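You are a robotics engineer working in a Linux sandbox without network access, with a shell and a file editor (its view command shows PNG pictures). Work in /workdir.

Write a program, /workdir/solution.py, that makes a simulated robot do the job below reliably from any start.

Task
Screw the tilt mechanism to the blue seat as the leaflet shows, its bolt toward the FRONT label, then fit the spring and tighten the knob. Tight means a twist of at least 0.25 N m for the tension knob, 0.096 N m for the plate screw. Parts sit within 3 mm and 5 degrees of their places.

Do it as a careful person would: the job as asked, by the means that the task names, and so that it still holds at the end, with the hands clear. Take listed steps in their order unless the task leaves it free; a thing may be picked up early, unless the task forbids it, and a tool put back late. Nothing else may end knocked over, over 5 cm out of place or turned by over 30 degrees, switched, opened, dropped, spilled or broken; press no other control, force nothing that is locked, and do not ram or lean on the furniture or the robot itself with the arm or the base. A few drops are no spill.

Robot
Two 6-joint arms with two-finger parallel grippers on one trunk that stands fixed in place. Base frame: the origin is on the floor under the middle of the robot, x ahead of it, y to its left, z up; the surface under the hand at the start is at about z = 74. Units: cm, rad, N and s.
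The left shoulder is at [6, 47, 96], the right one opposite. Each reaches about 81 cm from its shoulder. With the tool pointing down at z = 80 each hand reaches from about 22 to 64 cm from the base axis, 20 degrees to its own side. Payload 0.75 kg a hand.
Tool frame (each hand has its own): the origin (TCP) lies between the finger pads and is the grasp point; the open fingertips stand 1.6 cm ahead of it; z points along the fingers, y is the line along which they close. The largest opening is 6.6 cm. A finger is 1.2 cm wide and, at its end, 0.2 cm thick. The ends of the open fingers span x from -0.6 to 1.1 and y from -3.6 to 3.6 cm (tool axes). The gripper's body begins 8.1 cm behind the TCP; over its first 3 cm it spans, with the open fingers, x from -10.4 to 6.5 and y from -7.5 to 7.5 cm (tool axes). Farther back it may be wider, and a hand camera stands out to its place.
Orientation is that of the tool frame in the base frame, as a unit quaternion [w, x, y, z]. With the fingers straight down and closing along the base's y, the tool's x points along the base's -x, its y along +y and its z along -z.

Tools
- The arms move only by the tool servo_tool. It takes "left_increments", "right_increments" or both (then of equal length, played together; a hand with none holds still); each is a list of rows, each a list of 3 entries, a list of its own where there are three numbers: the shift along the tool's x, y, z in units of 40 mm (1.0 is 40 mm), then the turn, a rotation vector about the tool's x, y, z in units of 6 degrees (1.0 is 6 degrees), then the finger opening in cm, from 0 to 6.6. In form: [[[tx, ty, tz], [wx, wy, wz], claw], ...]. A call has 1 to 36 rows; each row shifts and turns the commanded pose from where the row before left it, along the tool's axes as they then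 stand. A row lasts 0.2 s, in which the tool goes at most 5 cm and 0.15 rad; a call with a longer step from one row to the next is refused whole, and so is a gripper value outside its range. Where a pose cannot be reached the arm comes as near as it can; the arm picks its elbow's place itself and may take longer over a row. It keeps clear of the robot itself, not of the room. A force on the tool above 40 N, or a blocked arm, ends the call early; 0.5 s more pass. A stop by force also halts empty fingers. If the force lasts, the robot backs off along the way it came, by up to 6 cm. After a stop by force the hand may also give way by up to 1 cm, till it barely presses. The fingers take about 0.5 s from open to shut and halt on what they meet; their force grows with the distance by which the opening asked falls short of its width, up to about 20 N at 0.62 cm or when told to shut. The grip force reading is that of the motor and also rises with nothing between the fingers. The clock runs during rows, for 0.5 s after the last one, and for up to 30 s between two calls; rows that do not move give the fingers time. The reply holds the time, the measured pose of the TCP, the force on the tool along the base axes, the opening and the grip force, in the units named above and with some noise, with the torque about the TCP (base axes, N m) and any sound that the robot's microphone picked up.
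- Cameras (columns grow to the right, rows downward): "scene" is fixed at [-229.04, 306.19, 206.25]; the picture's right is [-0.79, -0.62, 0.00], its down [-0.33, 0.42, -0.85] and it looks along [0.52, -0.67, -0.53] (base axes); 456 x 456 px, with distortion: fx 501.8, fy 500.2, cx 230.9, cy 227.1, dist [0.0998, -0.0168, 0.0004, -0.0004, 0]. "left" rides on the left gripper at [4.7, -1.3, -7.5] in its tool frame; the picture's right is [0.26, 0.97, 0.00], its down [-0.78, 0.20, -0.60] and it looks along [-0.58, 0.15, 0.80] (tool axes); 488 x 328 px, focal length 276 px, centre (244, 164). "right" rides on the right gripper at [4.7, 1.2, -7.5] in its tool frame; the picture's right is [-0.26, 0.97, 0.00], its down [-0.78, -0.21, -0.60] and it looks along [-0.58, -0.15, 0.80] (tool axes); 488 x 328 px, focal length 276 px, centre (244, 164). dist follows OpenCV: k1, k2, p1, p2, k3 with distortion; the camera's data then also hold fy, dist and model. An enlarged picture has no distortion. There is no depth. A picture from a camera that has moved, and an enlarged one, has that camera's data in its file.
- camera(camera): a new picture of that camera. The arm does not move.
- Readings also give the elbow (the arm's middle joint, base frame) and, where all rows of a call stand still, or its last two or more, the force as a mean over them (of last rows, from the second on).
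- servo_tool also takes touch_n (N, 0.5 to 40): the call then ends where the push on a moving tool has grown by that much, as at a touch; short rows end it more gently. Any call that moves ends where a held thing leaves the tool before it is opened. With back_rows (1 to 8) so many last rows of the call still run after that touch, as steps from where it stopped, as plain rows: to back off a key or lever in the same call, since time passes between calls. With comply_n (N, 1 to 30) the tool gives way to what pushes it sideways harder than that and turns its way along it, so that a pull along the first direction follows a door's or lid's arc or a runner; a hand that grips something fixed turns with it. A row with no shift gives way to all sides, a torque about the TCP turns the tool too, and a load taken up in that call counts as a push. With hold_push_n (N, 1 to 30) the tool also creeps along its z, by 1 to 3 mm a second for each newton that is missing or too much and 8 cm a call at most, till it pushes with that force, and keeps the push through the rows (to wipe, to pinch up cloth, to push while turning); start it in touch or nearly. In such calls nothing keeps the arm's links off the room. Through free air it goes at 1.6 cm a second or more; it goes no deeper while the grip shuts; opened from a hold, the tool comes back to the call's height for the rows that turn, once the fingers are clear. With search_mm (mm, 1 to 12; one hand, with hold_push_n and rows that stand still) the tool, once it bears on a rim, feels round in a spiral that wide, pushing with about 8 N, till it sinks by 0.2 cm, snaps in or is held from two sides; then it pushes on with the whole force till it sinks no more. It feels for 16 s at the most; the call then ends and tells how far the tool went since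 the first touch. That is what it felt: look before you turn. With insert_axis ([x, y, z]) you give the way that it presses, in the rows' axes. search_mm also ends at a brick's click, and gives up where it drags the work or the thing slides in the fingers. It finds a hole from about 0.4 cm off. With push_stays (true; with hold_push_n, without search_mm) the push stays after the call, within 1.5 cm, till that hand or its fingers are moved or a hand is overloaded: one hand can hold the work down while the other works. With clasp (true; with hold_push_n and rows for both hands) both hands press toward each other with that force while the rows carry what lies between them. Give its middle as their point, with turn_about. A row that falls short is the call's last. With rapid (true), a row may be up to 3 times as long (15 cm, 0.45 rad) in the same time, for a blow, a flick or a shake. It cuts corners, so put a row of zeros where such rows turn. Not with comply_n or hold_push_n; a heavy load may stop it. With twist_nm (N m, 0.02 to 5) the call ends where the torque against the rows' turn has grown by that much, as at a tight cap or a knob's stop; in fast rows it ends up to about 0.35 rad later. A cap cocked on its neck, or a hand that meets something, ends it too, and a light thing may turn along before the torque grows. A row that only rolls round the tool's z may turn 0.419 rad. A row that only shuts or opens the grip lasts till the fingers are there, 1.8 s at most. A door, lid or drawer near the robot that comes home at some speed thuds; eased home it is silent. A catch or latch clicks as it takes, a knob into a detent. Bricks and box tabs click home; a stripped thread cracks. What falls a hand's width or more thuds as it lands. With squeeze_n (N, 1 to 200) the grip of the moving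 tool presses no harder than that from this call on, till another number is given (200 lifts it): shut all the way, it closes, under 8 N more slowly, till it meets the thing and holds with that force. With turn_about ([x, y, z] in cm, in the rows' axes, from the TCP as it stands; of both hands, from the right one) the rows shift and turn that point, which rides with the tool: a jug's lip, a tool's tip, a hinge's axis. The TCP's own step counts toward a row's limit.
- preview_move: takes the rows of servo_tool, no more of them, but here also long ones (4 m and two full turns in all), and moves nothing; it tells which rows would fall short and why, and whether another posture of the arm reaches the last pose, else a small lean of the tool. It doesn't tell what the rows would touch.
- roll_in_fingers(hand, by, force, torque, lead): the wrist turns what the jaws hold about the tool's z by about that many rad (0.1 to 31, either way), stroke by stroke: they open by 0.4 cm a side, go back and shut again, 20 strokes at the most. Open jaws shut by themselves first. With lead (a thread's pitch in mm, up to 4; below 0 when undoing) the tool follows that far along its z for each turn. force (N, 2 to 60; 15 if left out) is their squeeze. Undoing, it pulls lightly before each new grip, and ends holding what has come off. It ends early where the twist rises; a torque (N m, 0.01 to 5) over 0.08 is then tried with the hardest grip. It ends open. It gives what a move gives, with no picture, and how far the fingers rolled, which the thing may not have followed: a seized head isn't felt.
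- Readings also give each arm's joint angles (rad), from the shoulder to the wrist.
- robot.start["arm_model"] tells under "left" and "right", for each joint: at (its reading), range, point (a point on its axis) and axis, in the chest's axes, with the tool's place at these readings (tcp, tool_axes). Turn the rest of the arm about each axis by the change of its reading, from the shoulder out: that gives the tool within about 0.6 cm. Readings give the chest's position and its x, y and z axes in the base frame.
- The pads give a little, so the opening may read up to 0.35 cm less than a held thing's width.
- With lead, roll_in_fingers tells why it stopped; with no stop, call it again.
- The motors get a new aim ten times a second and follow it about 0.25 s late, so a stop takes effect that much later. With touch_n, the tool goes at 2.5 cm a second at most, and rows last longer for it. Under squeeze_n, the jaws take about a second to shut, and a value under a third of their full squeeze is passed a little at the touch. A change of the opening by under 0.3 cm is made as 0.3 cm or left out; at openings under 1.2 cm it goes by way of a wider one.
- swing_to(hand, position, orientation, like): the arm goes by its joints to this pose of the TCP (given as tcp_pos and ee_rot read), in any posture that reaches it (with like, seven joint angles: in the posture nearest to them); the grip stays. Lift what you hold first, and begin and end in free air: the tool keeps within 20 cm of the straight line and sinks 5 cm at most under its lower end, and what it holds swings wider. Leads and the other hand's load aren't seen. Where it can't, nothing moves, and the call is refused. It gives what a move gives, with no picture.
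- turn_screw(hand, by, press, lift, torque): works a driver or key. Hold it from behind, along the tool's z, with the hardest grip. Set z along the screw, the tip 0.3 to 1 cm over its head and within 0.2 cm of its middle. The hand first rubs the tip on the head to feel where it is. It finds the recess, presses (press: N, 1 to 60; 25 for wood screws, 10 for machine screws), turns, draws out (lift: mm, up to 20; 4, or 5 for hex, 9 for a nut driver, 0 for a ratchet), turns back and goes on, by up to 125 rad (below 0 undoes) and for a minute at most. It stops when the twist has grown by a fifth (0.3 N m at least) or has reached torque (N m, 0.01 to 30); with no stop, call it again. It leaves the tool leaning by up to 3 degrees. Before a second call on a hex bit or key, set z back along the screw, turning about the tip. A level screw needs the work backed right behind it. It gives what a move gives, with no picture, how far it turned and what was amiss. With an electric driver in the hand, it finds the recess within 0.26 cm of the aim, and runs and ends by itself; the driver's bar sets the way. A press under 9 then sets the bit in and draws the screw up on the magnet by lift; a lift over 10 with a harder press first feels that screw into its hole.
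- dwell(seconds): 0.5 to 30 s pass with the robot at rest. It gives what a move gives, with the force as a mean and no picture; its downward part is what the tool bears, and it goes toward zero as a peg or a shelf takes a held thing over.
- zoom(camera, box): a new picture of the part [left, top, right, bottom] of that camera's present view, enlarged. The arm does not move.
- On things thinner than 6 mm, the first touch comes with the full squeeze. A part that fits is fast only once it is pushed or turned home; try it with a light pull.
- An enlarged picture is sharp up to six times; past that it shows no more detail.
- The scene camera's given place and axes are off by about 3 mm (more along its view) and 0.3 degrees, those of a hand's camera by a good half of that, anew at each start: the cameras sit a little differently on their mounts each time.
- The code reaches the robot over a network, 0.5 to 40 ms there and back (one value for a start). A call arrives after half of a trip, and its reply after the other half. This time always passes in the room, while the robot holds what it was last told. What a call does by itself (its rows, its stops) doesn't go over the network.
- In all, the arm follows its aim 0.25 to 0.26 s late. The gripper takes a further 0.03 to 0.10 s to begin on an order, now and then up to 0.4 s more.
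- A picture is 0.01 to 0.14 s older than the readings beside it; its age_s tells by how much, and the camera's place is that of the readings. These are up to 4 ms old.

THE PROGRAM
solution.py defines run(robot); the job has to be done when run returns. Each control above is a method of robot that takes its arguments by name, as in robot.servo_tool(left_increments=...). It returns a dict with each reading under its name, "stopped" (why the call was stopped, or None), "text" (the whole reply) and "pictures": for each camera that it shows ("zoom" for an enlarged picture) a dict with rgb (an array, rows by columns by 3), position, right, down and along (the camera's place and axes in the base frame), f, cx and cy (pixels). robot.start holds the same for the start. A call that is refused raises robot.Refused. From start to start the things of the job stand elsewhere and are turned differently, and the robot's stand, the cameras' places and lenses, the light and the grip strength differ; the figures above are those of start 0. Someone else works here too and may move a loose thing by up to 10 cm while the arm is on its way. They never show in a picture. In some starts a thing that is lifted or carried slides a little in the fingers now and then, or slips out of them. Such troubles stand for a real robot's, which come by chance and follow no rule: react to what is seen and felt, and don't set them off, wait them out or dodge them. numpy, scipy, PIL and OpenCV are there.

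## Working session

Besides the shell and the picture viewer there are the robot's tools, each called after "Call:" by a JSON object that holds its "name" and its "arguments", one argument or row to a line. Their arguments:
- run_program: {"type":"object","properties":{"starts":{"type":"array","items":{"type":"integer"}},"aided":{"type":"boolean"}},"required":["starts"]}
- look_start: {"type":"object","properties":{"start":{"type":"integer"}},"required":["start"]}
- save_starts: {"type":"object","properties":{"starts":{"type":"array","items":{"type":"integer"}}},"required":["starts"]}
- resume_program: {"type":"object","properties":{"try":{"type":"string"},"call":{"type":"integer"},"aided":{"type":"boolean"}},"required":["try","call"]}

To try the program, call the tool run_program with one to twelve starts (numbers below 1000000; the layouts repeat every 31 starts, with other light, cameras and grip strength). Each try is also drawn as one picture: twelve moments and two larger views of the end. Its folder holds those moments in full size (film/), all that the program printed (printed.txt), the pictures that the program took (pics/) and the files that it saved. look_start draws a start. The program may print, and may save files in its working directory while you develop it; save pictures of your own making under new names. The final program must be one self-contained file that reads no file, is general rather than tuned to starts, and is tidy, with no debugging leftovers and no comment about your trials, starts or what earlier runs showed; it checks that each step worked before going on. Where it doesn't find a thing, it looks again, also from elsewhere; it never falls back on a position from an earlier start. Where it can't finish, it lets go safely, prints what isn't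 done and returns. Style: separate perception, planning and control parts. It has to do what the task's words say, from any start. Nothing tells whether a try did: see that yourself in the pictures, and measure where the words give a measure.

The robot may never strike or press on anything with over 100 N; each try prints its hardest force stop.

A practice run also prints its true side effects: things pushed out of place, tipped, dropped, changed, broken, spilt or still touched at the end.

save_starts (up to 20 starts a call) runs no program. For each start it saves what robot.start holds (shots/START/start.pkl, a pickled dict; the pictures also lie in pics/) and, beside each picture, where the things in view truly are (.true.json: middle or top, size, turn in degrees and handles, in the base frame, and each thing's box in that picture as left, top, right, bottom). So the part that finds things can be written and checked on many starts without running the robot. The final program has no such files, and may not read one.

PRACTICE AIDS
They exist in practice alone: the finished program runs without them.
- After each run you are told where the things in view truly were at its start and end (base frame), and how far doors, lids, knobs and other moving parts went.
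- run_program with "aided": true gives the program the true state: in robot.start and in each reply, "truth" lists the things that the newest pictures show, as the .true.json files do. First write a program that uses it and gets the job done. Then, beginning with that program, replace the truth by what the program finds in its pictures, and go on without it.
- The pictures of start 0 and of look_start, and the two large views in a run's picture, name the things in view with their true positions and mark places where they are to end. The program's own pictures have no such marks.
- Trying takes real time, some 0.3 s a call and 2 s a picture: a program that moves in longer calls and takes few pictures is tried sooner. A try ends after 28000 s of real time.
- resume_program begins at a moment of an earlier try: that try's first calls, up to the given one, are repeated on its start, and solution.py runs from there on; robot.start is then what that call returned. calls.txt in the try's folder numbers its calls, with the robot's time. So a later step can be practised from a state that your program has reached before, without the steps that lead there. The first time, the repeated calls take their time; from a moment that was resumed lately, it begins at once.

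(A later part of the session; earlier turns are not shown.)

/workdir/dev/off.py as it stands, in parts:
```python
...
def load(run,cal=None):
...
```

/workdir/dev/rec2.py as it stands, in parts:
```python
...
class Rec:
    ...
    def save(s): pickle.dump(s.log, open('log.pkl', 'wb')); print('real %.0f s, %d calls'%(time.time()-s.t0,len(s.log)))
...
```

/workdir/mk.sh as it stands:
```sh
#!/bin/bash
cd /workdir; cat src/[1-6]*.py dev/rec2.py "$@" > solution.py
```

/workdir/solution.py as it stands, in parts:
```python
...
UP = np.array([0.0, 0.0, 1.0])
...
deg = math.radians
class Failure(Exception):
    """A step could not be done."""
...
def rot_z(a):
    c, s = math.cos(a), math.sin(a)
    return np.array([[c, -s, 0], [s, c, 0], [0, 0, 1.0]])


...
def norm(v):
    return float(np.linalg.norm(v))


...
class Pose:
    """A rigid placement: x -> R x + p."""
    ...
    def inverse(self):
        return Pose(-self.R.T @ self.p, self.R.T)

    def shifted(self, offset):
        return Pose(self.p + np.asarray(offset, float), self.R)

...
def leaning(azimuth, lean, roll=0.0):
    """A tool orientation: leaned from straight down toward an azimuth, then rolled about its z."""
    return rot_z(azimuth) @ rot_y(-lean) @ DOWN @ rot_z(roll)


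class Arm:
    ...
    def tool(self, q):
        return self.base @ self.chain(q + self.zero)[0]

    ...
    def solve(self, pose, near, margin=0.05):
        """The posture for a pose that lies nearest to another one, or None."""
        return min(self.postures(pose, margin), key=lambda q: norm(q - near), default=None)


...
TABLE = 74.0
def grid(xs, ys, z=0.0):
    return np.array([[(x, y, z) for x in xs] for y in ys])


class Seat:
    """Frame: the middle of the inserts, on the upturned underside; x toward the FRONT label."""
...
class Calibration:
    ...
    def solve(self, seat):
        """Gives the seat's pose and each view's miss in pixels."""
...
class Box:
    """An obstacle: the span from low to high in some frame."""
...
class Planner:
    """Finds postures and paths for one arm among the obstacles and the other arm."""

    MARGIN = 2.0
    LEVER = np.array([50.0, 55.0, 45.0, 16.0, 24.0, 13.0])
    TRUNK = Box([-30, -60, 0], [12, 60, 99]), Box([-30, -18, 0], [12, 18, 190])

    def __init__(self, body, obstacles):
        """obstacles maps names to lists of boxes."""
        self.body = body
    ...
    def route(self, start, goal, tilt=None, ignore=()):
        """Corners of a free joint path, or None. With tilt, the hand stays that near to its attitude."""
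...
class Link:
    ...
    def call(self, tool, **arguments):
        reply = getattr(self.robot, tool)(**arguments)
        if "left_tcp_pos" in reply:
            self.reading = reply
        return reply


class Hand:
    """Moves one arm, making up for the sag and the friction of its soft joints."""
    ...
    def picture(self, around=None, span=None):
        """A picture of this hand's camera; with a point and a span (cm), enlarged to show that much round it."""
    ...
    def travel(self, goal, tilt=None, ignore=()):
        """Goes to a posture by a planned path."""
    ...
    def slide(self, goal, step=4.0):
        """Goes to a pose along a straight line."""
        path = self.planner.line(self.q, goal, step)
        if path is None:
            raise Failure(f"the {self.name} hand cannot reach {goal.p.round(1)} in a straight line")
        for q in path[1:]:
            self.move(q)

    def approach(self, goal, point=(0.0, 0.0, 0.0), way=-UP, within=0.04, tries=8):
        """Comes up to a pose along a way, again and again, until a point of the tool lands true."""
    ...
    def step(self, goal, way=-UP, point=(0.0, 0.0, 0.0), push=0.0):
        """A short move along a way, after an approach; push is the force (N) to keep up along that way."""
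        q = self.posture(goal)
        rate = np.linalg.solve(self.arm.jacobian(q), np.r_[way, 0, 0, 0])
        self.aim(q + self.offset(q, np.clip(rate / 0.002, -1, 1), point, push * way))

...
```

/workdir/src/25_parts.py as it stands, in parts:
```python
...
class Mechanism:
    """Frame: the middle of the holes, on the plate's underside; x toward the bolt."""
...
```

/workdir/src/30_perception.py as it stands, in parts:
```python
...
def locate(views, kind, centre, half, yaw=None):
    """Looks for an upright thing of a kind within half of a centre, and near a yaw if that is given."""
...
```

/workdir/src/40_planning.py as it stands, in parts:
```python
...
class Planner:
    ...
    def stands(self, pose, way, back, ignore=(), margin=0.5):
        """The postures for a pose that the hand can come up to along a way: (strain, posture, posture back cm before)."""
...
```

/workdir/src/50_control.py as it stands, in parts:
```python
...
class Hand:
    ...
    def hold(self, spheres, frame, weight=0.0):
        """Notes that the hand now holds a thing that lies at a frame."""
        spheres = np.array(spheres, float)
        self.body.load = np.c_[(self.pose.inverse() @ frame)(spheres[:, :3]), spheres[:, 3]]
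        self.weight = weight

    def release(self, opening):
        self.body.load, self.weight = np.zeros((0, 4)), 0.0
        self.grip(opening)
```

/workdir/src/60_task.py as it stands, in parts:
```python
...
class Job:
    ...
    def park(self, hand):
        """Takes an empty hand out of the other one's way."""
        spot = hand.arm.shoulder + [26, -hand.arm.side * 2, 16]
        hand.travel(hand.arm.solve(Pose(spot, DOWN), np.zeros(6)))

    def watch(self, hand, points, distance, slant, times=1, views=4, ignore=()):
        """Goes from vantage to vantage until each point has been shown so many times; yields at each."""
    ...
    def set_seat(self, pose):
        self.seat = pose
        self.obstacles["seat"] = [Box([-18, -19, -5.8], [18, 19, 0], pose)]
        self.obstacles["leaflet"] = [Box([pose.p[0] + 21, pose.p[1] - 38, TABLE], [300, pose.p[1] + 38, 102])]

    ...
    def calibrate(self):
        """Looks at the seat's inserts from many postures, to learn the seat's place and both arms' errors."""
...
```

```bash
cd /workdir; cat src/50_control.py src/60_task.py; cat dev/rec2.py dev/e30.py dev/off.py
```

```text
# ======================================================================================
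# Control
# ======================================================================================

class Dropped(Failure):
    """What a hand held has left it."""


class Bumped(Failure):
    """A move was ended by something in its way."""


class Link:
    """The connection to the robot; keeps the newest readings."""

    def __init__(self, robot):
        self.robot = robot
        self.reading = robot.start
        self.at_rest = True

    def call(self, tool, **arguments):
        reply = getattr(self.robot, tool)(**arguments)
        if "left_tcp_pos" in reply:
            self.reading = reply
            self.at_rest = tool == "dwell"
        return reply


class Hand:
    """Moves one arm, making up for the sag and the friction of its soft joints."""

    OPEN = 6.6
    STIFFNESS = np.array([70.0, 270.0, 200.0, 55.0, 150.0, 30.0]) * 100   # N cm per rad
    SAG = np.array([0.0, 3.1, 2.5, 11.0, 7.0, 0.0]) / 1000                # rad per N m of the arm's weight
    FRICTION = np.array([2.8, 2.3, 2.0, 2.5, 3.3, 2.8]) / 1000            # rad by which a moving joint trails
    GRIND = np.array([0.0, 1.7, 1.8, 8.0, 1.5, 0.0]) / 1000               # more of that per N m that it bears

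    def __init__(self, link, name, obstacles):
        self.link = link
        self.name = name
        self.arm = Arm(name, link.robot.start)
        self.body = Body(self.arm)
        self.planner = Planner(self.body, obstacles)
        self.opening = self.OPEN
        self.weight = 0.0
        self.bias = np.zeros(6)
        self._joints = None, None
        self.command = self.q

    # ---- readings

    @property
    def q(self):
        if self._joints[0] is not self.link.reading:
            self._joints = self.link.reading, self.arm.joints_of(self.link.reading)
        return self._joints[1]

    @property
    def pose(self):
        return self.arm.tool(self.q)

    @property
    def gap(self):
        return self.link.reading[self.name + "_finger_gap"]

    def cover(self):
        """Centres and radii of spheres that cover the arm and its gripper."""
        centres, radii = self.body.spheres(self.q, load=False)
        return centres[0], radii

    def rest(self, seconds=0.5):
        """Stands still; gives the mean force on the tool."""
        reply = self._check(self.link.call("dwell", seconds=seconds))
        return np.array(reply.get(self.name + "_mean force", reply[self.name + "_force"]))

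    # ---- single calls

    def _check(self, reply):
        if reply["stopped"]:
            self.command = self.q
            kind = Dropped if "left the tool" in reply["stopped"] else Bumped
            raise kind(f"{self.name} hand: {reply['stopped']}")
        return reply

    def aim(self, command, splits=3):
        """Sends the joints straight to a command."""
        pose = self.arm.chain(command)[0]
        try:
            reply = self.link.call("swing_to", hand=self.name, position=pose.p.tolist(),
                                   orientation=np.roll(Rotation.from_matrix(pose.R).as_quat(), 1).tolist(),
                                   like=np.insert(command, 2, 0.0).tolist())
        except self.link.robot.Refused as refusal:
            if not splits:
                raise Failure(f"{self.name} hand: {refusal}")
            self.aim((self.command + command) / 2, splits - 1)
            return self.aim(command, splits - 1)
        self.command = np.array(command)
        return self._check(reply)

    def play(self, rows, **options):
        for i in range(0, len(rows), 36):
            reply = self._check(self.link.call("servo_tool", **{self.name + "_increments": rows[i:i + 36]}, **options))
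        return reply

    def grip(self, opening, rows=3, **options):
        """Opens or shuts the fingers; gives the gap."""
        self.opening = opening
        self.play([[[0, 0, 0], [0, 0, 0], opening]] * rows, **options)
        self.body.opening = self.gap
        return self.gap

    def picture(self, around=None, span=None):
        """A picture of this hand's camera; with a point and a span (cm), enlarged to show that much round it."""
        if not self.link.at_rest:
            self.rest()
        view = View(self.arm, self.q, self.gap)
        zoom = 1.0 if around is None else min(6.0, SIZE[1] * view.grain(around) / span)
        if zoom < 1.2:
            reply = self.link.call("camera", camera=self.name)
        else:
            corner = np.clip(view.project(around) - SIZE / zoom / 2, 0, SIZE - SIZE / zoom)
            reply = self.link.call("zoom", camera=self.name, box=[*corner.tolist(), *(corner + SIZE / zoom).tolist()])
        return View(self.arm, self.q, self.gap, next(iter(reply["pictures"].values())), self.planner.other.cover())

    # ---- moves

    def offset(self, q, sense, point=(0.0, 0.0, 0.0), push=(0.0, 0.0, 0.0)):
        """By how much to overshoot a posture when the joints move in a sense and a point of the tool pushes."""
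        own = self.arm.weight(q)
        extra = (self.arm.jacobian(q)[2] * self.weight + self.arm.jacobian(q, point)[:3].T @ push)
        friction = self.FRICTION + self.GRIND * np.abs(own - extra / 100)
        return self.bias - self.SAG * own + extra / self.STIFFNESS + sense * friction

    def move(self, q):
        """A straight joint move."""
        moved = q - self.q
        self.aim(q + self.offset(q, np.clip(moved / 0.003, -1, 1)))

    def follow(self, path):
        """Goes smoothly through close-set postures, the first being the present one."""
        commands = [self.command] + [b + self.offset(b, np.clip((b - a) / 0.006, -1, 1)) for a, b in zip(path, path[1:])]
        poses, rows = [self.arm.chain(q)[0] for q in commands], []
        for i, (a, b) in enumerate(zip(poses, poses[1:])):
            ease = 2 if i in (0, len(poses) - 2) else 1
            parts = ease * math.ceil(max(norm(b.p - a.p) / 3, norm(log_rot(a.R.T @ b.R)) / 0.12, 0.1))
            for k in range(parts):
                step = a.toward(b, k / parts).inverse() @ a.toward(b, (k + 1) / parts)
                rows.append([(step.p / 4).tolist(), (log_rot(step.R) / deg(6)).tolist(), self.opening])
        self.command = commands[-1]
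        self.play(rows)

    def travel(self, goal, ignore=()):
        """Goes to a posture by a planned path; a hand that holds something keeps its tilt."""
        steady = len(self.body.load) > 0
        path = self.planner.route(self.q, goal, steady, ignore)
        if path is None:
            raise Failure(f"no free path for the {self.name} hand")
        self.bias *= 0.5
        for a, b in zip(path, path[1:]):
            if steady:
                self.follow(self.planner.leg(a, b, steady))
            else:
                parts = math.ceil(max(self.planner.distance(a, b) / 45, np.abs(b - a).max() / 1.6, 0.1))
                for q in np.linspace(a, b, parts + 1)[1:]:
                    self.move(q)

    def posture(self, pose):
        """The posture for a pose close by."""
        q = self.arm.solve(pose, self.q, 0.0)
        if q is None or np.abs(q - self.q).max() > 1.0:
            raise Failure(f"the {self.name} hand cannot reach {pose.p.round(1)} from where it is")
        return q

    def slide(self, goal, step=1.5):
        """Goes to a pose along a straight line."""
        path = self.planner.line(self.q, goal, step)
        if path is None:
            raise Failure(f"the {self.name} hand cannot reach {goal.p.round(1)} in a straight line")
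        self.follow(path)

    def approach(self, goal, point=(0.0, 0.0, 0.0), way=-UP, within=0.04, tries=8):
        """Comes up to a pose along a way, again and again, until a point of the tool lands true."""
        q = self.posture(goal)
        rate = np.linalg.solve(self.arm.jacobian(q), np.r_[way, 0, 0, 0])
        sense = np.where(rate < 0, -1.0, 1.0)
        back = q - sense * np.clip(np.abs(rate), 0.012, 0.1)
        for attempt in range(tries):
            self.aim(back + self.offset(back, -sense))
            self.aim(q + self.offset(q, sense))
            self.bias += (q - self.q) / (attempt + 1.2)
            miss = self.pose(point) - goal(point)
            aside = norm(miss - way * (miss @ way))
            if aside < within * (1 + 0.1 * attempt) and abs(miss @ way) < 0.15:
                break
        return aside

    def step(self, goal, way=-UP, point=(0.0, 0.0, 0.0), push=0.0):
        """A short move along a way, after an approach; push is the force (N) to keep up along that way."""
        q = self.posture(goal)
        rate = np.linalg.solve(self.arm.jacobian(q), np.r_[way, 0, 0, 0])
        self.aim(q + self.offset(q, np.clip(rate / 0.002, -1, 1), point, push * way))

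    def feel_toward(self, goal, way, stride, limit, point=(0.0, 0.0, 0.0), length=None):
        """Steps along a way to a pose until something pushes back with limit (N). Gives the distance that is left."""
        length = (goal(point) - self.pose(point)) @ way if length is None else length
        free = []
        for left in np.linspace(length, 0, max(2, math.ceil(length / stride) + 1))[1:]:
            self.step(goal.shifted(-left * way), way, point)
            free.append(-self.rest() @ way)
            short = (goal(point) - self.pose(point)) @ way
            if free[-1] - min(free) > limit or short - left > 0.12 + limit / 25:
                break
        return short

    def relax(self):
        """Stops pushing on whatever the hand touches."""
        self.aim(self.q + self.offset(self.q, np.zeros(6)))

    def hold(self, spheres, frame, weight=0.0):
        """Notes that the hand now holds a thing that lies at a frame."""
        spheres = np.array(spheres, float)
        self.body.load = np.c_[(self.pose.inverse() @ frame)(spheres[:, :3]), spheres[:, 3]]
        self.weight = weight

    def release(self, opening):
        self.body.load, self.weight = np.zeros((0, 4)), 0.0
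        self.grip(opening)

# ======================================================================================
# The job
# ======================================================================================

class Job:
    """The steps of the job, and what is known of the things."""

    MIDDLE = np.array([50.0, 2.0, Seat.TOP])

    def __init__(self, robot):
        self.link = Link(robot)
        self.obstacles = {
            "table": [Box([12, -300, 0], [300, 300, TABLE])],
            "seat": [Box([18, -25, TABLE], [85, 30, Seat.TOP])],
            "leaflet": [Box([62, -40, TABLE], [300, 40, 103])],
            "unseen on the left": [Box([25, 18, TABLE], [90, 62, 86])],
            "unseen on the right": [Box([15, -52, TABLE], [90, -12, 80]), Box([40, -52, TABLE], [90, -20, 98])]}
        self.left, self.right = (Hand(self.link, name, self.obstacles) for name in ("left", "right"))
        self.left.planner.other, self.right.planner.other = self.right, self.left
        self.seat = None

    def other(self, hand):
        return hand.planner.other

    def park(self, hand):
        """Takes an empty hand out of the other one's way."""
        spot = hand.arm.shoulder + [26, -hand.arm.side * 2, 16]
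        hand.travel(hand.arm.solve(Pose(spot, DOWN), np.zeros(6)))

    def watch(self, hand, points, distance, slant, times=1, views=4, ignore=()):
        """Goes from vantage to vantage until each point has been shown so many times; yields at each."""
        points = points.reshape(-1, 3)
        postures = [q for k in hand.planner.random.integers(len(points), size=6) for q in hand.planner.vantages(
            (points[k] + points.mean(0)) / 2, distance, slant, 10)]
        shown = np.array([hand.planner.in_sight(q, points, ignore) for q in postures]).reshape(-1, len(points))
        wanted, eyes = np.full(len(points), times), []
        for _ in range(views):
            gains = (shown * (wanted > 0)).mean(1) / max((wanted > 0).mean(), 0.2)
            for i, q in enumerate(postures):
                sight = unit(hand.arm.camera(q).p - points.mean(0))
                likeness = max((max(0.0, 1 - norm(sight - eye) / 0.6) for eye in eyes), default=0.0)
                gains[i] *= (1 - 0.7 * likeness) / (1 + hand.planner.distance(q, hand.q) / 500)
            if not postures or gains.max() < 0.1:
                return
            best = int(gains.argmax())
            if hand.planner.route(hand.q, postures[best]) is not None:
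                hand.travel(postures[best])
                eyes.append(unit(hand.arm.camera(hand.q).p - points.mean(0)))
                wanted -= shown[best]
                yield
            shown[best] = False

    # ---- the seat, and the arms' errors

    def set_seat(self, pose):
        self.seat = pose
        self.obstacles["seat"] = [Box([-18, -19, -5.8], [18, 19, 0], pose)]
        self.obstacles["leaflet"] = [Box([pose.p[0] + 21, pose.p[1] - 38, TABLE], [300, pose.p[1] + 38, 102])]

    def spot_seat(self, hand):
        """Finds the seat's inserts anywhere before the robot."""
        region = self.MIDDLE + grid(np.linspace(-17, 17, 7), np.linspace(-14, 14, 7))
        for _ in self.watch(hand, region, (34, 46), (0, deg(45)), times=6, views=8, ignore=("leaflet",)):
            seat = seat_from_nuts(find_nuts(hand.picture(), self.MIDDLE, 34))
            if seat is not None:
                return seat
        raise Failure("the seat's inserts were not found")

    def calibrate(self):
        """Looks at the seat's inserts from many postures, to learn the seat's place and both arms' errors."""
        self.park(self.right)
        for _ in range(3):
            self.set_seat(self.spot_seat(self.left))
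            calibration = Calibration([self.left.arm, self.right.arm])
            for hand in (self.left, self.right):
                self.park(self.other(hand))
                holes = self.seat(Seat.HOLES)
                postures = hand.planner.vantages(self.seat.p, (24, 40), (0, deg(62)), 50, margin=4.5)
                for hole in holes:
                    postures += hand.planner.vantages(hole, (14, 22), (0, deg(62)), 8, margin=4.5)
                for q in hand.planner.in_order(hand.q, calibration.telling(hand.arm, postures, holes, 12)):
                    if hand.planner.route(hand.q, q) is not None:
                        hand.travel(q)
                        view = hand.picture()
                        if calibration.add(view, self.seat, find_nuts(view, self.seat.p, 18)):
                            self.seat, errors = calibration.solve(self.seat)
            views = [view for view, _, _ in calibration.sightings]
            side = label_side(views, self.seat)
            if side and min(sum(view.arm is arm for view in views) for arm in calibration.arms) >= 8 \
                    and np.percentile(errors, 90) < 1.2:
                self.set_seat(self.seat @ Pose(R=rot_z(0 if side > 0 else math.pi)))
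                return errors
        raise Failure("the pictures of the seat do not agree")
import pickle,time
np.set_printoptions(precision=3, suppress=True, linewidth=170)
class Rec:
    def __init__(s, robot):
        s._r = robot; s.start = robot.start; s.Refused = robot.Refused; s.log = [('start', {}, robot.start)]; s.t0=time.time()
    def __getattr__(s, name):
        def f(**kw):
            try: o = getattr(s._r, name)(**kw)
            except s.Refused as e:
                print('REFUSED',name,str(e)[:150]); raise
            s.log.append((name, kw, o)); return o
        return f
    def save(s): pickle.dump(s.log, open('log.pkl', 'wb')); print('real %.0f s, %d calls'%(time.time()-s.t0,len(s.log)))
CAL={4:{'left': [0.01401, -0.00215, -0.00964, -0.04375, -0.00688, -0.02042, -0.00768, -0.11561, -0.05139, 0.00386, 0.00635, 0.0669, 0.04458, 0.06517, -0.00172, 0.00097, 1e-05], 'right': [0.00781, 0.00171, -0.00201, -0.02454, -0.01719, -0.00305, -0.00291, 0.1145, -0.04471, -0.00158, -0.00147, 0.16434, 0.15966, 0.01816, -0.00291, -0.00055, -0.00013]},
8:{'left': [-0.00342, 0.00643, 0.00664, -0.00038, -0.01755, 0.06659, -0.00189, 0.03259, 0.06862, -0.0007, -0.0085, -0.04134, -0.15075, 0.11043, -0.00192, 0.0006, -7e-05], 'right': [-0.00108, 0.00014, 0.00035, 0.01371, -0.02479, 0.0022, -0.00523, -0.03483, -0.03796, 0.00101, -0.00035, 0.22588, 0.05596, -0.46636, 0.00058, 0.00087, 1e-05]}}
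def truth(o,name): return [t for t in o.get('truth',[]) if name in t['name']]
def notes(o): return [l[:150] for l in o['text'].split('\n') if not any(l.startswith(k) for k in ('t:','left_','right_','chest','head pan','left joints','right joints','stops so far','stopped in'))]
def tr(o,*names):
    for t in o.get('truth',[]):
        if any(n in t['name'] for n in names): print('     ',t['name'][:22],t['centre'],'yaw',t.get('yaw'),'tilt',t.get('tilt'),t.get('now',''))
def sayt(rb,H,tip=(0,0,0),tag=''):
    o=H.link.reading; P=H.pose
    print('#%d'%(len(rb.log)-1),'t%.1f'%o['t'],tag,H.name[0],P(tip).round(2),'F',o.get(H.name+'_mean force',o[H.name+'_force']),'T',o[H.name+'_torque'],'gap',H.gap,o['stopped'] or '',notes(o) or '')
def run(robot):
    rb=Rec(robot); J=Job(rb)
    try:
        e=J.calibrate(); print(e.round(2)); print('seat',J.seat.p,math.degrees(J.seat.yaw)); print('cpu',time.process_time(),'t',J.link.reading['t'],len(rb.log))
        pickle.dump(dict(left=J.left.arm.values,right=J.right.arm.values,seat=(J.seat.p,J.seat.R),n=len(rb.log)),open('cal.pkl','wb'))
        print(J.left.arm.values/Arm.SPREAD); print(J.right.arm.values/Arm.SPREAD)
        x=J.seat.p[0]; un=('unseen on the left','unseen on the right')
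        for _ in J.watch(J.right,grid(np.linspace(x-24,x+18,9),np.linspace(-44,-16,7),77),(32,44),(0,deg(40)),2,5,un): J.right.picture()
        J.park(J.right)
        for _ in J.watch(J.left,grid(np.linspace(x-16,x+20,9),np.linspace(26,54,7),75),(32,44),(0,deg(40)),2,4,un): J.left.picture()
    finally:
        rb.save()
import glob,sys
for f_ in sorted(glob.glob('/workdir/src/[1-6]*.py')): exec(compile(open(f_).read(),f_,'exec'))
exec(open('/workdir/dev/rec2.py').read())
def load(run,cal=None):
    L=pickle.load(open(run+'/log.pkl','rb')); st=L[0][2]
    A={h:Arm(h,st) for h in ('left','right')}
    if cal:
        for h in A: A[h].calibrate(cal[h])
    last=st; out={}; prev=st
    for i,(n,kw,o) in enumerate(L):
        if 'left_tcp_pos' in o and n not in ('camera','zoom'): prev=last; last=o
        if n in('camera','zoom') and kw['camera']!='scene':
            h=kw['camera']; pic=list(o['pictures'].values())[0]
            v=View(A[h],A[h].joints_of(last),last[h+'_finger_gap'],pic); v.reply=o; v.last=last; v.prev=prev; v.i=i; v.pic=pic; out[i]=v
    return out,L,A
def tri(obs):
    A=np.zeros((3,3)); b=np.zeros(3)
    for v,uv in obs:
        d=unit(v.rays(uv)); M=np.eye(3)-np.outer(d,d); A+=M; b+=M@v.pose.p
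    P=np.linalg.solve(A,b); return P,[round(norm(v.project(P)-uv),1) for v,uv in obs]
def ortho(v,F,z,xr,yr,s=30):
    xs=np.arange(xr[0],xr[1],1/s); ys=np.arange(yr[1],yr[0],-1/s); X,Y=np.meshgrid(xs,ys)
    return v.sample(F(np.dstack([X,Y,np.full_like(X,z)])))[...,::-1].clip(0,255).astype('u1')
def tile(ims,cols,out='m1.png'):
    h=max(i.shape[0] for i in ims); w=max(i.shape[1] for i in ims)
    ims=[np.pad(i if i.ndim==3 else np.dstack([i]*3),((0,h-i.shape[0]+2),(0,w-i.shape[1]+2),(0,0))).clip(0,255).astype('u1') for i in ims]
    while len(ims)%cols: ims.append(np.zeros_like(ims[0]))
    cv2.imwrite(out,np.vstack([np.hstack(ims[i:i+cols]) for i in range(0,len(ims),cols)]))
def bgr(v): return np.ascontiguousarray(v.rgb[...,::-1]).astype('u1')
def gam(im,g=0.6): return (255*(np.clip(im,0,255)/255.)**g).astype('u1')
def loadcal(run):
    c=pickle.load(open(run+'/cal.pkl','rb')); V,L,A=load(run,c); return V,L,A,Pose(*c['seat']),c['n']
```

View /workdir/start0/pics/000_scene.png

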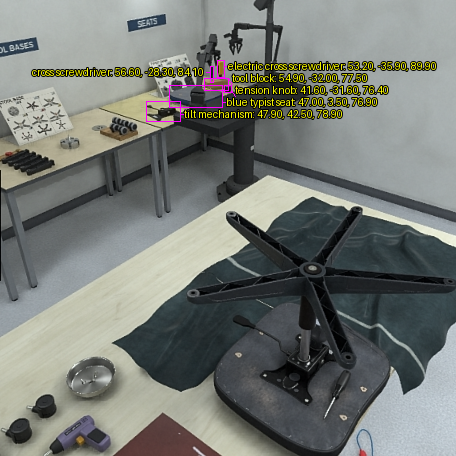

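```bash
cd /workdir; ls runs/047_start8; cat tab2.py; python tab2.py 2>&1 | head -50; cat t20.py
```

```text
cal.pkl
calls.txt
film
film.png
log.pkl
pics
printed.txt
solution.py
import json,pickle
for s in range(34):
    t=json.load(open(f'shots/{s}/pics/000_scene.true.json'))['things']
    d=pickle.load(open(f'shots/{s}/start.pkl','rb'))
    g={x['name']:x for x in t}
    def f(n):
        x=g.get(n)
        return '%5.1f %5.1f %4d'%(x['centre'][0],x['centre'][1],x['yaw']) if x else ' '*16
    print('%2d'%s,'|'.join(f(n) for n in ['blue typist seat','tilt mechanism','tension spring','tension knob','screw block','electric cross screwdriver','leaflet']), [x['now'] for x in t if 'way bar' in x['name']], g['blue typist seat']['size'], set(g)-{'blue typist seat','tilt mechanism','tension spring','tension knob','screw block','electric cross screwdriver','leaflet','plate screw','cross screwdriver','tool block','electric cross screwdriver shaft'}-{k for k in g if 'way bar' in k})
 0  47.0   3.5  -90| 47.9  42.5 -103|                | 41.6 -31.6  -64| 32.9 -28.9  -84| 53.2 -35.9 -114|                 [0.5] [36.0, 38.0, 5.8] set()
 1  60.9   6.3  -92| 54.2  43.3  -78| 52.6 -24.7 -123| 51.4 -33.5  -80| 42.2 -23.7  -80| 63.4 -35.3  -79|                 [0.5] [36.0, 38.0, 5.8] set()
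 2  52.2   5.0   93| 53.1  44.4  -20| 49.4 -20.3  -72| 43.7 -30.5  -48| 33.9 -26.8  -93| 63.5 -34.6  -89|                 [0.5] [36.0, 38.0, 5.8] set()
 3  56.9   4.7  -90| 55.3  44.5    8| 57.0 -18.2  -67| 61.0 -26.9  -73| 44.3 -28.6  -88| 74.5 -33.5  -72|                 [0.5] [36.0, 38.0, 5.8] set()
 4  45.4   1.0  -89| 43.5  37.0  -83| 40.5 -26.6  -73| 39.0 -35.8  -82| 26.7 -27.7  -78| 50.1 -34.8 -127|                 [0.5] [36.0, 38.0, 5.8] set()
 5  46.4   5.0  -91| 47.5  38.5  -96| 47.2 -16.9   78| 35.9 -35.6  -99|                | 56.6 -32.3  -98|                 [0.5] [36.0, 38.0, 5.8] set()
 6  50.8   4.8  -89| 52.9  41.7  -98| 50.5 -23.8 -104| 47.9 -33.3 -115| 34.1 -24.3  -91| 65.2 -31.0  -61|                 [0.5] [36.0, 38.0, 5.8] set()
 7  50.7   5.0  -94| 47.8  43.4 -103| 47.3 -17.9   22| 43.3 -29.0  -97| 31.8 -23.6 -107| 57.8 -32.0 -103|                 [0.5] [36.0, 38.0, 5.8] set()
 8  41.3  -1.5  -93| 46.1  38.0  -72| 37.7 -23.9  -92| 37.1 -34.1   41| 26.6 -33.6  -78| 46.6 -41.3  -93| 77.0   3.8  -94 [0.5] [36.0, 38.0, 5.8] set()
 9  49.0   4.3  -95| 42.6  39.8  -93| 40.1 -22.6  -92| 42.0 -35.6  -94| 29.9 -27.0  -88| 52.8 -34.0 -103|                 [0.5] [36.0, 38.0, 5.8] set()
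10  52.8   0.0  -90| 58.6  37.8  -89| 48.1 -24.0  -89| 46.4 -35.4  -99| 36.2 -28.0 -103| 57.8 -36.0 -125|                 [0.5] [36.0, 38.0, 5.8] set()
11  42.5   0.9  -89| 42.6  37.6  -80| 42.8 -20.6  -96| 37.1 -38.1  -93| 28.0 -33.2  -94| 57.9 -33.7  -93| 74.9 -12.3  -92 [0.5] [36.0, 38.0, 5.8] set()
12  46.4   2.3  -92| 45.5  37.2  -86| 38.7 -21.8  -93| 39.8 -32.4 -102| 31.3 -29.7  -83| 56.1 -34.7  -72|                 [0.5] [36.0, 38.0, 5.8] set()
13  52.8   0.7  -86| 55.2  38.3 -101| 50.5 -31.0 -112| 46.8 -38.8  -57| 37.0 -31.5 -104| 65.4 -35.1  -80|                 [0.5] [36.0, 38.0, 5.8] set()
14  52.8   2.0  -89| 50.5  40.3  -94| 40.7 -20.5  111| 45.9 -32.6  -81| 34.1 -25.8  -91| 59.2 -32.2  -89|                 [0.5] [36.0, 38.0, 5.8] set()
15  48.5   3.4  -94| 43.2  41.1  -79| 38.9 -25.4   91| 42.7 -35.9  -84| 33.2 -29.0  -93| 56.0 -34.9 -100|                 [0.5] [36.0, 38.0, 5.8] set()
16  42.4   4.2  -95| 42.3  39.7  -94| 33.5 -25.5  109| 35.3 -36.0  -17|                | 49.0 -36.8  -98|                 [0.5] [36.0, 38.0, 5.8] set()
17  50.3   4.7  -85| 45.1  42.1  -95| 46.4 -26.5  -86| 47.3 -36.1  -67|                | 58.0 -34.4 -102|                 [0.5] [36.0, 38.0, 5.8] set()
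18  49.4   6.2  -92| 48.1  43.6  -94| 41.7 -19.0 -112| 38.3 -33.2   80| 29.8 -27.2  -83| 53.3 -31.6 -118|                 [0.5] [36.0, 38.0, 5.8] set()
19  57.7   4.4  -85| 64.0  40.3  -82| 50.5 -25.8  -64| 60.6 -25.2 -128| 43.4 -31.8  -83| 72.4 -33.2 -115|                 [0.5] [36.0, 38.0, 5.8] set()
20  46.1  -0.4  -92| 48.2  37.9  -73| 41.1 -27.0 -112| 40.8 -36.1  -89| 32.1 -29.2  -72| 53.0 -35.6 -126|                 [0.5] [36.0, 38.0, 5.8] set()
21  47.7   3.7  -94| 46.6  40.4  -85| 51.2 -21.6  -99| 42.3 -28.3   -7| 31.2 -29.2  -82| 63.5 -31.7 -110|                 [0.5] [36.0, 38.0, 5.8] set()
22  42.8  -1.5  -96| 48.8  36.5 -111| 32.2 -26.6 -133| 33.2 -36.2 -166| 25.2 -31.5  -93| 45.9 -40.2 -122|                 [0.5] [36.0, 38.0, 5.8] set()
23  48.7   3.2  -90| 54.5  40.8  -94|                | 42.3 -36.6  123| 30.8 -26.0 -101| 67.3 -31.3  -62|                 [0.5] [36.0, 38.0, 5.8] set()
24  47.9   5.2  -86| 51.3  41.7  -92| 41.0 -24.4 -107| 39.1 -34.5   20| 30.7 -30.4  -92| 51.7 -34.3 -106|                 [0.5] [36.0, 38.0, 5.8] set()
25  57.1   0.2  -90| 57.8  36.0  -85|                | 48.7 -38.1  103| 35.4 -27.7  -81| 60.7 -38.0 -105|                 [0.5] [36.0, 38.0, 5.8] set()
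26  47.7   3.4  -90| 43.6  42.2  -75|                | 41.3 -33.3  -97| 32.7 -29.3  -80| 60.0 -33.7 -123|                 [0.5] [36.0, 38.0, 5.8] set()
27  52.5   4.2  -89| 51.3  40.2 -100| 38.8 -18.0  -86|                | 37.1 -30.0  -74| 64.2 -33.7 -112|                 [0.5] [36.0, 38.0, 5.8] set()
28  41.7   5.9  -88| 39.3  39.1  -93| 35.3 -19.9 -123| 38.9 -27.5  -76|                | 50.4 -29.6  -78| 75.6  12.6  -91 [0.5] [36.0, 38.0, 5.8] set()
29  57.8   6.2  -89| 62.6  42.6  -94| 48.7 -24.7  -83| 55.4 -28.6   82| 40.1 -30.7 -101| 69.7 -29.7 -112|                 [0.5] [36.0, 38.0, 5.8] set()
30  48.5   4.8  -96| 45.8  42.6  -96| 40.2 -22.1 -112| 45.4 -30.0 -149| 32.1 -25.8 -106| 57.8 -36.2  -81|                 [0.5] [36.0, 38.0, 5.8] set()
31  47.0   3.5  -90| 47.9  42.5 -103| 50.9 -18.2 -159| 41.6 -31.6  -64| 32.8 -28.9  -84| 53.1 -35.9 -114|                 [0.5] [36.0, 38.0, 5.8] set()
32  60.9   6.4  -92| 54.2  43.3  -78| 52.6 -24.7 -123| 51.4 -33.5  -80| 42.2 -23.6  -80| 63.4 -35.2  -79|                 [0.5] [36.0, 38.0, 5.8] set()
33  52.2   5.0   93| 53.1  44.4  -20| 49.4 -20.3  -72| 43.7 -30.5  -48| 33.9 -26.8  -93| 63.5 -34.6  -89|                 [0.5] [36.0, 38.0, 5.8] set()
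exec(open('dev/off.py').read())
def T(L,name):
    for l in L:
        t=[t for t in l[2].get('truth',[]) if t['name']==name]
        if t: return t[0]
def test(views,kind,centre,half):
    t0=time.time()
    if kind.PERIOD==0: yaws=[0.]
    else: yaws=np.arange(0,kind.PERIOD,1.5*kind.STEP/max(np.linalg.norm(o.points[:,:2],axis=1).max() for o in kind.EDGES))
    c=search(views,kind.EDGES,centre,half,kind.STEP,yaws,count=3); t1=time.time()-t0
    return [(sc,)+fit_outlines(views,kind.EDGES,p,2*kind.STEP,'xyt' if kind.PERIOD else 'xy') for sc,p in c],t1
if __name__=='__main__':
  for run in sys.argv[1:]:
    V,L,A,S,n=loadcal(run); ts=truth(L[0][2],'typist seat')[0]; d=(S.p-ts['centre'])*[1,1,0]
    for kind,name,h in ((Mechanism,'tilt mechanism','left'),(ScrewBlock,'screw block','right'),(Spring,'tension spring','right'),(Knob,'tension knob','right'),(ToolBlock,'tool block','right'),(Driver,'electric cross screwdriver','right')):
        vs=[v for i,v in V.items() if i>=n and v.arm.name==h]; t=T(L,name); c=np.array(t['centre'])+d
        if kind is Mechanism: c=c-rot_z(deg(t['yaw']))@[0,5.3,0]
        r,t1=test(vs,kind,np.array([S.p[0],40 if h=='left' else -30,74.6 if kind is Driver else 74]),32)
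        print(run[-6:],kind.NAME[:12].ljust(12),'%.1fs'%t1,' | '.join('%.2f %.2f %s %.1f'%(sc,g,(p.p-c)[:2].round(1),math.degrees(wrap(p.yaw-deg(t['yaw']),kind.PERIOD or 1e-9))) for sc,p,g in r))
```

```bash
cd /workdir; python - <<'E'
s=open('src/60_task.py').read()
s=s.replace('''class Job:
    """The steps of the job, and what is known of the things."""

    MIDDLE = np.array([50.0, 2.0, Seat.TOP])
''','''class Bench:
    """The two hands, what is known of the things, and the ways to look at them."""

    MIDDLE = np.array([50.0, 2.0, Seat.TOP])
    UNSEEN = ("unseen on the left", "unseen on the right")
''')
s=s.replace('''        self.seat = None

    def other''','''        self.seat = None
        self.places = {}

    def other''')
s=s.replace('''        points = points.reshape(-1, 3)
        postures = [q for k''','''        points, ignore = points.reshape(-1, 3), self.UNSEEN + tuple(ignore)
        postures = [q for k''')
s=s.replace('''    # ---- the seat, and the arms' errors
''','''    # ---- loose things

    def note(self, kind, pose):
        self.places[kind] = pose
        self.obstacles[kind.NAME] = [Box(low, high, pose) for low, high in kind.BOXES]

    def survey(self, hand, centre, half, ignore=()):
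        """Pictures that together show a square of the table or the seat."""
        region = centre + grid(np.linspace(-half, half, 9), np.linspace(-half, half, 9), 1.0)
        return [hand.picture() for _ in self.watch(hand, region, (30, 44), (0, deg(40)), 2, 5, ignore)]

    def find(self, hand, kind, centres, half):
        """Looks for a thing within half of one of some centres, from ever new places."""
        for attempt in range(3):
            views = self.survey(hand, centres[0], half + 3 * attempt, [kind.NAME])
            for centre in centres if views else ():
                pose = locate(views, kind, centre, half + 6 + 3 * attempt)
                if pose is not None:
                    return self.note(kind, pose)
        raise Failure(f"the {kind.NAME} was not found")

    def check(self, kind, views, half=1.5):
        """Finds a thing at about its noted place. Gives how far it has shifted, or None if it is not there."""
        old = self.places[kind]
        pose = locate(views, kind, old.p, half, old.yaw)
        if pose is None:
            return None
        self.note(kind, pose)
        return norm(pose.p - old.p)

    # ---- the seat, and the arms' errors
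''')
open('src/60_task.py','w').write(s)
E
git init -q . 2>/dev/null; printf 'runs\nshots\npics\n*.pkl\n*.png\nstart0\n' > .gitignore; git add -A >/dev/null; git commit -qm base; 
cat > src/62_mechanism.py <<'E'


class MechanismStep:
    """Carries the mechanism onto the seat and lines its holes up with the inserts."""

    GOOD, FAIR = 0.045, 0.09

    def __init__(self, bench):
        self.bench = bench
        self.hand = bench.left

    def miss(self):
        """How far the worst hole lies from its insert."""
        return np.linalg.norm(self.bench.places[Mechanism](Seat.HOLES) - self.bench.seat(Seat.HOLES), axis=1).max()

    def choose_grip(self):
        """The grip, the posture over the mechanism, and the path that carries it over the seat."""
        bench, planner, options = self.bench, self.hand.planner, []
        ignore = (Mechanism.NAME, "other arm")
        for x, z, direction, lean in Mechanism.CARRY_GRIPS:
            grip = Pose([x, 0, z], leaning(direction, lean))
            for take, put in itertools.product(planner.stands(bench.places[Mechanism] @ grip, -UP, 8.0, ignore),
                                               planner.stands(bench.seat @ grip, -UP, 2.0, ignore)):
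                if take[1][4] * put[1][4] > 0 and abs(take[1] - put[1]).max() < 3.5:
                    options.append((max(take[0], put[0]) + lean, grip, take[2], put[2]))
        if not options:
            raise Failure("no grip carries the mechanism to its place")
        return min(options, key=lambda option: option[0])[1:]

    def take(self):
        """Grips the mechanism; gives the posture that holds it over the seat."""
        bench, hand = self.bench, self.hand
        for _ in range(5):
            grip, over, target = self.choose_grip()
            hand.travel(over)
            shift = bench.check(Mechanism, [hand.picture()])
            if shift is None:
                bench.find(hand, Mechanism, [bench.places[Mechanism].p], 14)
            elif shift < 1.0:
                place = bench.places[Mechanism]
                hand.approach((place @ grip).shifted(4 * UP), within=0.1, tries=2)
                hand.slide(place @ grip)
                if abs(hand.grip(0.0) - Mechanism.WIDTH) < 0.25:
                    del bench.obstacles[Mechanism.NAME]
                    hand.hold(Mechanism.SPHERES, place, Mechanism.WEIGHT)
                    return grip, target
                hand.release(Hand.OPEN)
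                hand.slide(hand.pose.shifted(8 * UP))
        raise Failure("the mechanism could not be gripped")

    def set_down(self, grip):
        """Lowers the mechanism on the seat; the fingers stay shut."""
        hand, goal = self.hand, self.bench.seat @ grip
        hand.weight = Mechanism.WEIGHT
        hand.approach(goal.shifted(0.7 * UP), within=0.03, tries=5)
        hand.step(goal.shifted(0.1 * UP))
        hand.weight = 0.0
        hand.step(goal)
        self.bench.note(Mechanism, self.bench.seat)

    def measure(self, hand, views):
        """Finds the mechanism on the seat; with views = 0 from where the hand is."""
        bench = self.bench
        rim = bench.places[Mechanism](Mechanism.RIM.points)
        looks = bench.watch(hand, rim, (20, 30), (0, deg(40)), views, views) if views else [None]
        pictures = [hand.picture() for _ in looks]
        if not pictures or bench.check(Mechanism, pictures, 3.0) is None:
            raise Failure("the mechanism is not seen on the seat")

    def run(self):
        bench, hand = self.bench, self.hand
        eye = bench.other(hand)
        bench.park(eye)
        bench.find(hand, Mechanism, [np.array([bench.seat.p[0], 40.0, TABLE])], 16)
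        del bench.obstacles["unseen on the left"]
        grip, target = self.take()
        hand.slide(hand.pose.shifted(2.5 * UP))
        hand.travel(target)
        for attempt in range(6):
            self.set_down(grip)
            self.measure(eye, 0 if attempt else 1)
            print("miss", self.miss(), (bench.seat.inverse() @ bench.places[Mechanism]).p, (bench.seat.inverse() @ bench.places[Mechanism]).yaw)
            if self.miss() < self.GOOD:
                break
            grip = bench.places[Mechanism].inverse() @ hand.pose
        hand.release(Hand.OPEN)
        hand.slide(hand.pose.shifted(5 * UP))
        bench.park(hand)
        self.measure(eye, 2)
        print("final miss", self.miss())
E
cat >> dev/rec2.py <<'E'
import io,base64,zlib
def ckpt(rb,J,name):
    J.link.call('dwell',seconds=0.5)
    class P(pickle.Pickler):
        def persistent_id(s,o):
            if o is rb: return 'robot'
            if o is J.link.reading: return 'reading'
            if isinstance(o,type) and globals().get(o.__name__) is o and o.__module__==Pose.__module__: return o.__name__
            if isinstance(o,View): return 'None'
    for h in (J.left,J.right): h._joints=None,None
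    b=io.BytesIO(); P(b).dump(J); n=len(rb.log)-1+getattr(rb,'base',0)
    pickle.dump((n,b.getvalue()),open(name+'.ck','wb')); print('checkpoint',name,'call',n,'t',J.link.reading['t'],'cpu %.0f'%time.process_time())
def restore(rb,blob=None):
    n,b=pickle.loads(blob or zlib.decompress(base64.b64decode(CKPT)))
    class U(pickle.Unpickler):
        def persistent_load(s,k): return rb if k=='robot' else rb.start if k=='reading' else None if k=='None' else globals()[k]
    rb.base=n; return U(io.BytesIO(b)).load()
import traceback
def guarded(robot,body):
    rb=Rec(robot)
    try: body(rb,restore(rb) if 'CKPT' in globals() else Bench(rb))
    except Exception: print(traceback.format_exc()[-1500:])
    finally: rb.save()
E
cat > ck.sh <<'E'
#!/bin/bash
# ck.sh checkpointfile devfile
cd /workdir; cat src/[1-6]*.py dev/rec2.py $2 > solution.py
python - "$1" >> solution.py <<'P'
import sys,base64,zlib,pickle
b=open(sys.argv[1],'rb').read(); print('CKPT=%r'%base64.b64encode(zlib.compress(b))); print('call',pickle.loads(b)[0],file=sys.stderr)
P
E
chmod +x ck.sh
cat > dev/e31.py <<'E'
def body(rb,J):
    if J.seat is None:
        e=J.calibrate(); print(e.round(2)); print('seat',J.seat.p,math.degrees(J.seat.yaw)); ckpt(rb,J,'cal')
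    MechanismStep(J).run(); ckpt(rb,J,'mech')
def run(robot): guarded(robot,body)
E
./mk.sh dev/e31.py
cat > t22.py <<'E'
exec(open('dev/off.py').read())
import json
class FakeRobot:
    Refused=Exception
    def __init__(s,st): s.start=st
def layout(s):
    t=json.load(open(f'shots/{s}/pics/000_scene.true.json'))['things']; g={x['name']:x for x in t}
    B=Bench(FakeRobot(pickle.load(open(f'shots/{s}/start.pkl','rb'))))
    x=g['blue typist seat']; B.set_seat(Pose([*x['centre'][:2],Seat.TOP],rot_z(deg(x['yaw']))))
    x=g['tilt mechanism']; R=rot_z(deg(x['yaw'])); B.note(Mechanism,Pose(np.r_[x['centre'][:2],TABLE]-R@[0,5.3,0],R))
    return B,g
if __name__=='__main__':
  for s in range(31):
    B,g=layout(s); del B.obstacles['unseen on the left']
    M=MechanismStep(B)
    B.link.reading=dict(B.link.reading)
    try:
        grip,over,put=M.choose_grip(); lean=math.degrees(math.acos(-grip.R[2,2]))
        h=B.left; h.body.load=np.c_[grip.inverse()(np.array(Mechanism.SPHERES)[:,:3]),np.array(Mechanism.SPHERES)[:,3]]; h.body.opening=5.6
        del B.obstacles[Mechanism.NAME]
        a=h.arm.solve((B.places[Mechanism]@grip).shifted(2.5*UP),over); t0=time.time()
        r=h.planner.route(a,put,True,('other arm',))
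        print(s,B.seat.p[:2],'lean %.0f'%lean,over.round(2),put.round(2),r and len(r),r and [h.arm.tool(q).p.round().tolist() for q in r[1:-1]],'%.1fs'%(time.time()-t0))
    except Failure as f: print(s,B.seat.p[:2],f)
E
python t22.py
```

```text
0 [47.   3.5] lean 25 [-0.12  0.35  1.92  0.47  1.07 -2.19] [ 0.71  0.81  1.1   0.4   0.98 -1.04] 4 [[43.0, 29.0, 87.0], [45.0, 8.0, 91.0]] 0.2s
1 [60.9  6.3] no grip carries the mechanism to its place
2 [52.2  5. ] no grip carries the mechanism to its place
3 [56.9  4.7] lean 48 [ 0.27  0.4   2.02  1.34 -0.31 -1.04] [ 0.5   1.04  0.77 -2.28 -1.04  1.72] 4 [[58.0, 42.0, 85.0], [51.0, 14.0, 87.0]] 0.3s
4 [45.4  1. ] lean 25 [ 0.08  0.17  2.22  0.64  0.77 -1.84] [ 0.77  0.82  1.07  0.37  0.96 -0.96] 4 [[42.0, 34.0, 84.0], [43.0, 6.0, 92.0]] 0.2s
5 [46.4  5. ] lean 10 [ 0.13  0.28  1.99  0.23  0.88 -1.69] [ 0.76  0.88  0.92  0.14  1.22 -0.86] 4 [[28.0, 36.0, 87.0], [42.0, 14.0, 91.0]] 0.2s
6 [50.8  4.8] lean 25 [-0.08  0.46  1.74  0.48  1.1  -2.05] [ 0.65  0.9   0.93  0.39  1.07 -1.05] 4 [[45.0, 33.0, 87.0], [48.0, 9.0, 91.0]] 0.2s
7 [50.7  5. ] lean 25 [-0.14  0.35  1.92  0.46  1.08 -2.2 ] [ 0.64  0.91  0.9   0.41  1.12 -1.14] 4 [[44.0, 35.0, 85.0], [48.0, 9.0, 91.0]] 0.2s
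8 [41.3 -1.5] lean 25 [ 0.09  0.2   2.17  0.65  0.7  -1.66] [ 0.85  0.8   1.12  0.38  0.94 -0.96] 4 [[29.0, 30.0, 87.0], [39.0, 3.0, 91.0]] 0.2s
9 [49.   4.3] lean 25 [-0.04  0.18  2.21  0.57  0.89 -2.06] [ 0.67  0.88  0.97  0.41  1.08 -1.14] 4 [[26.0, 35.0, 87.0], [45.0, 9.0, 92.0]] 0.3s
10 [52.8  0. ] lean 48 [-0.11  0.65  1.54  0.9   1.23 -2.11] [ 0.61  0.99  0.88  0.87  0.92 -1.39] 5 [[53.0, 35.0, 84.0], [49.0, 18.0, 92.0], [52.0, -4.0, 87.0]] 0.3s
11 [42.5  0.9] lean 10 [ 0.23  0.14  2.2   0.24  0.75 -1.34] [ 0.87  0.89  0.9   0.12  1.22 -0.72] 5 [[41.0, 36.0, 84.0], [47.0, 21.0, 88.0], [42.0, 4.0, 90.0]] 0.3s
12 [46.4  2.3] lean 25 [ 0.06  0.22  2.13  0.61  0.82 -1.87] [ 0.73  0.83  1.05  0.39  1.   -1.05] 4 [[41.0, 39.0, 84.0], [39.0, 1.0, 95.0]] 0.2s
13 [52.8  0.7] lean 48 [-0.14  0.65  1.55  0.8   1.37 -2.24] [ 0.61  0.94  0.99  0.89  0.84 -1.39] 4 [[29.0, 34.0, 84.0], [33.0, 25.0, 87.0]] 0.2s
14 [52.8  2. ] lean 48 [-0.2   0.49  1.85  0.86  1.24 -2.32] [ 0.58  0.93  1.    0.91  0.89 -1.45] 4 [[47.0, 34.0, 86.0], [50.0, 7.0, 87.0]] 0.2s
15 [48.5  3.4] lean 25 [-0.04  0.14  2.26  0.64  0.78 -1.88] [ 0.69  0.88  0.96  0.4   1.07 -1.11] 4 [[43.0, 37.0, 84.0], [45.0, 4.0, 92.0]] 0.2s
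16 [42.4  4.2] lean 10 [ 0.12  0.14  2.21  0.24  0.8  -1.69] [ 0.82  0.79  1.1   0.14  1.15 -0.88] 5 [[38.0, 40.0, 83.0], [43.0, 30.0, 87.0], [40.0, 5.0, 90.0]] 0.3s
17 [50.3  4.7] lean 25 [-0.11  0.25  2.09  0.53  0.96 -2.11] [ 0.67  0.86  1.    0.37  1.01 -0.98] 4 [[42.0, 33.0, 86.0], [48.0, 11.0, 90.0]] 0.2s
18 [49.4  6.2] lean 25 [-0.14  0.32  1.97  0.51  1.01 -2.09] [ 0.64  0.83  1.07  0.42  1.03 -1.14] 4 [[39.0, 31.0, 90.0], [47.0, 12.0, 90.0]] 0.2s
19 [57.7  4.4] lean 48 [-0.13  0.77  1.32  0.91  1.23 -1.97] [ 0.51  1.03  0.8   0.85  0.96 -1.36] 5 [[52.0, 37.0, 91.0], [55.0, 15.0, 86.0], [57.0, 6.0, 85.0]] 0.2s
20 [46.1 -0.4] lean 25 [ 0.08  0.25  2.09  0.63  0.73 -1.65] [ 0.77  0.9   0.92  0.37  1.05 -0.98] 4 [[45.0, 30.0, 88.0], [43.0, 3.0, 93.0]] 0.2s
21 [47.7  3.7] lean 25 [-0.03  0.25  2.1   0.59  0.86 -1.92] [ 0.69  0.84  1.03  0.41  1.04 -1.12] 4 [[42.0, 41.0, 83.0], [40.0, 2.0, 95.0]] 0.2s
22 [42.8 -1.5] lean 25 [ 0.02  0.4   1.84  0.46  1.1  -2.17] [ 0.82  0.85  1.01  0.39  1.01 -1.02] 4 [[37.0, 31.0, 87.0], [40.0, 2.0, 92.0]] 0.2s
23 [48.7  3.2] lean 25 [-0.05  0.48  1.7   0.5   1.08 -1.96] [ 0.7   0.87  0.98  0.39  1.04 -1.03] 4 [[45.0, 32.0, 86.0], [45.0, 10.0, 93.0]] 0.2s
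24 [47.9  5.2] lean 10 [ 0.05  0.36  1.85  0.22  0.94 -1.69] [ 0.75  0.91  0.85  0.13  1.25 -0.79] 3 [[37.0, 22.0, 104.0]] 0.2s
25 [57.1  0.2] no grip carries the mechanism to its place
26 [47.7  3.4] lean 25 [-0.06  0.14  2.26  0.65  0.76 -1.85] [ 0.7   0.83  1.05  0.39  1.   -1.04] 4 [[49.0, 45.0, 81.0], [40.0, 2.0, 95.0]] 0.2s
27 [52.5  4.2] lean 38 [-0.14  0.49  1.77  0.68  1.21 -2.23] [ 0.59  0.9   0.99  0.67  0.95 -1.28] 4 [[47.0, 35.0, 85.0], [50.0, 2.0, 92.0]] 0.2s
28 [41.7  5.9] lean 10 [ 0.16  0.06  2.32  0.25  0.76 -1.65] [ 0.82  0.71  1.24  0.13  1.07 -0.77] 4 [[40.0, 33.0, 96.0], [39.0, 14.0, 96.0]] 0.3s
29 [57.8  6.2] lean 48 [-0.2   0.84  1.18  0.81  1.46 -2.07] [ 0.47  1.04  0.79  0.86  1.04 -1.43] 4 [[50.0, 66.0, 102.0], [47.0, -0.0, 95.0]] 0.3s
30 [48.5  4.8] lean 25 [-0.12  0.27  2.05  0.52  0.98 -2.12] [ 0.67  0.85  1.02  0.42  1.07 -1.18] 4 [[39.0, 36.0, 85.0], [45.0, 9.0, 91.0]] 0.2sbash: git: command not found
bash: git: command not found
```

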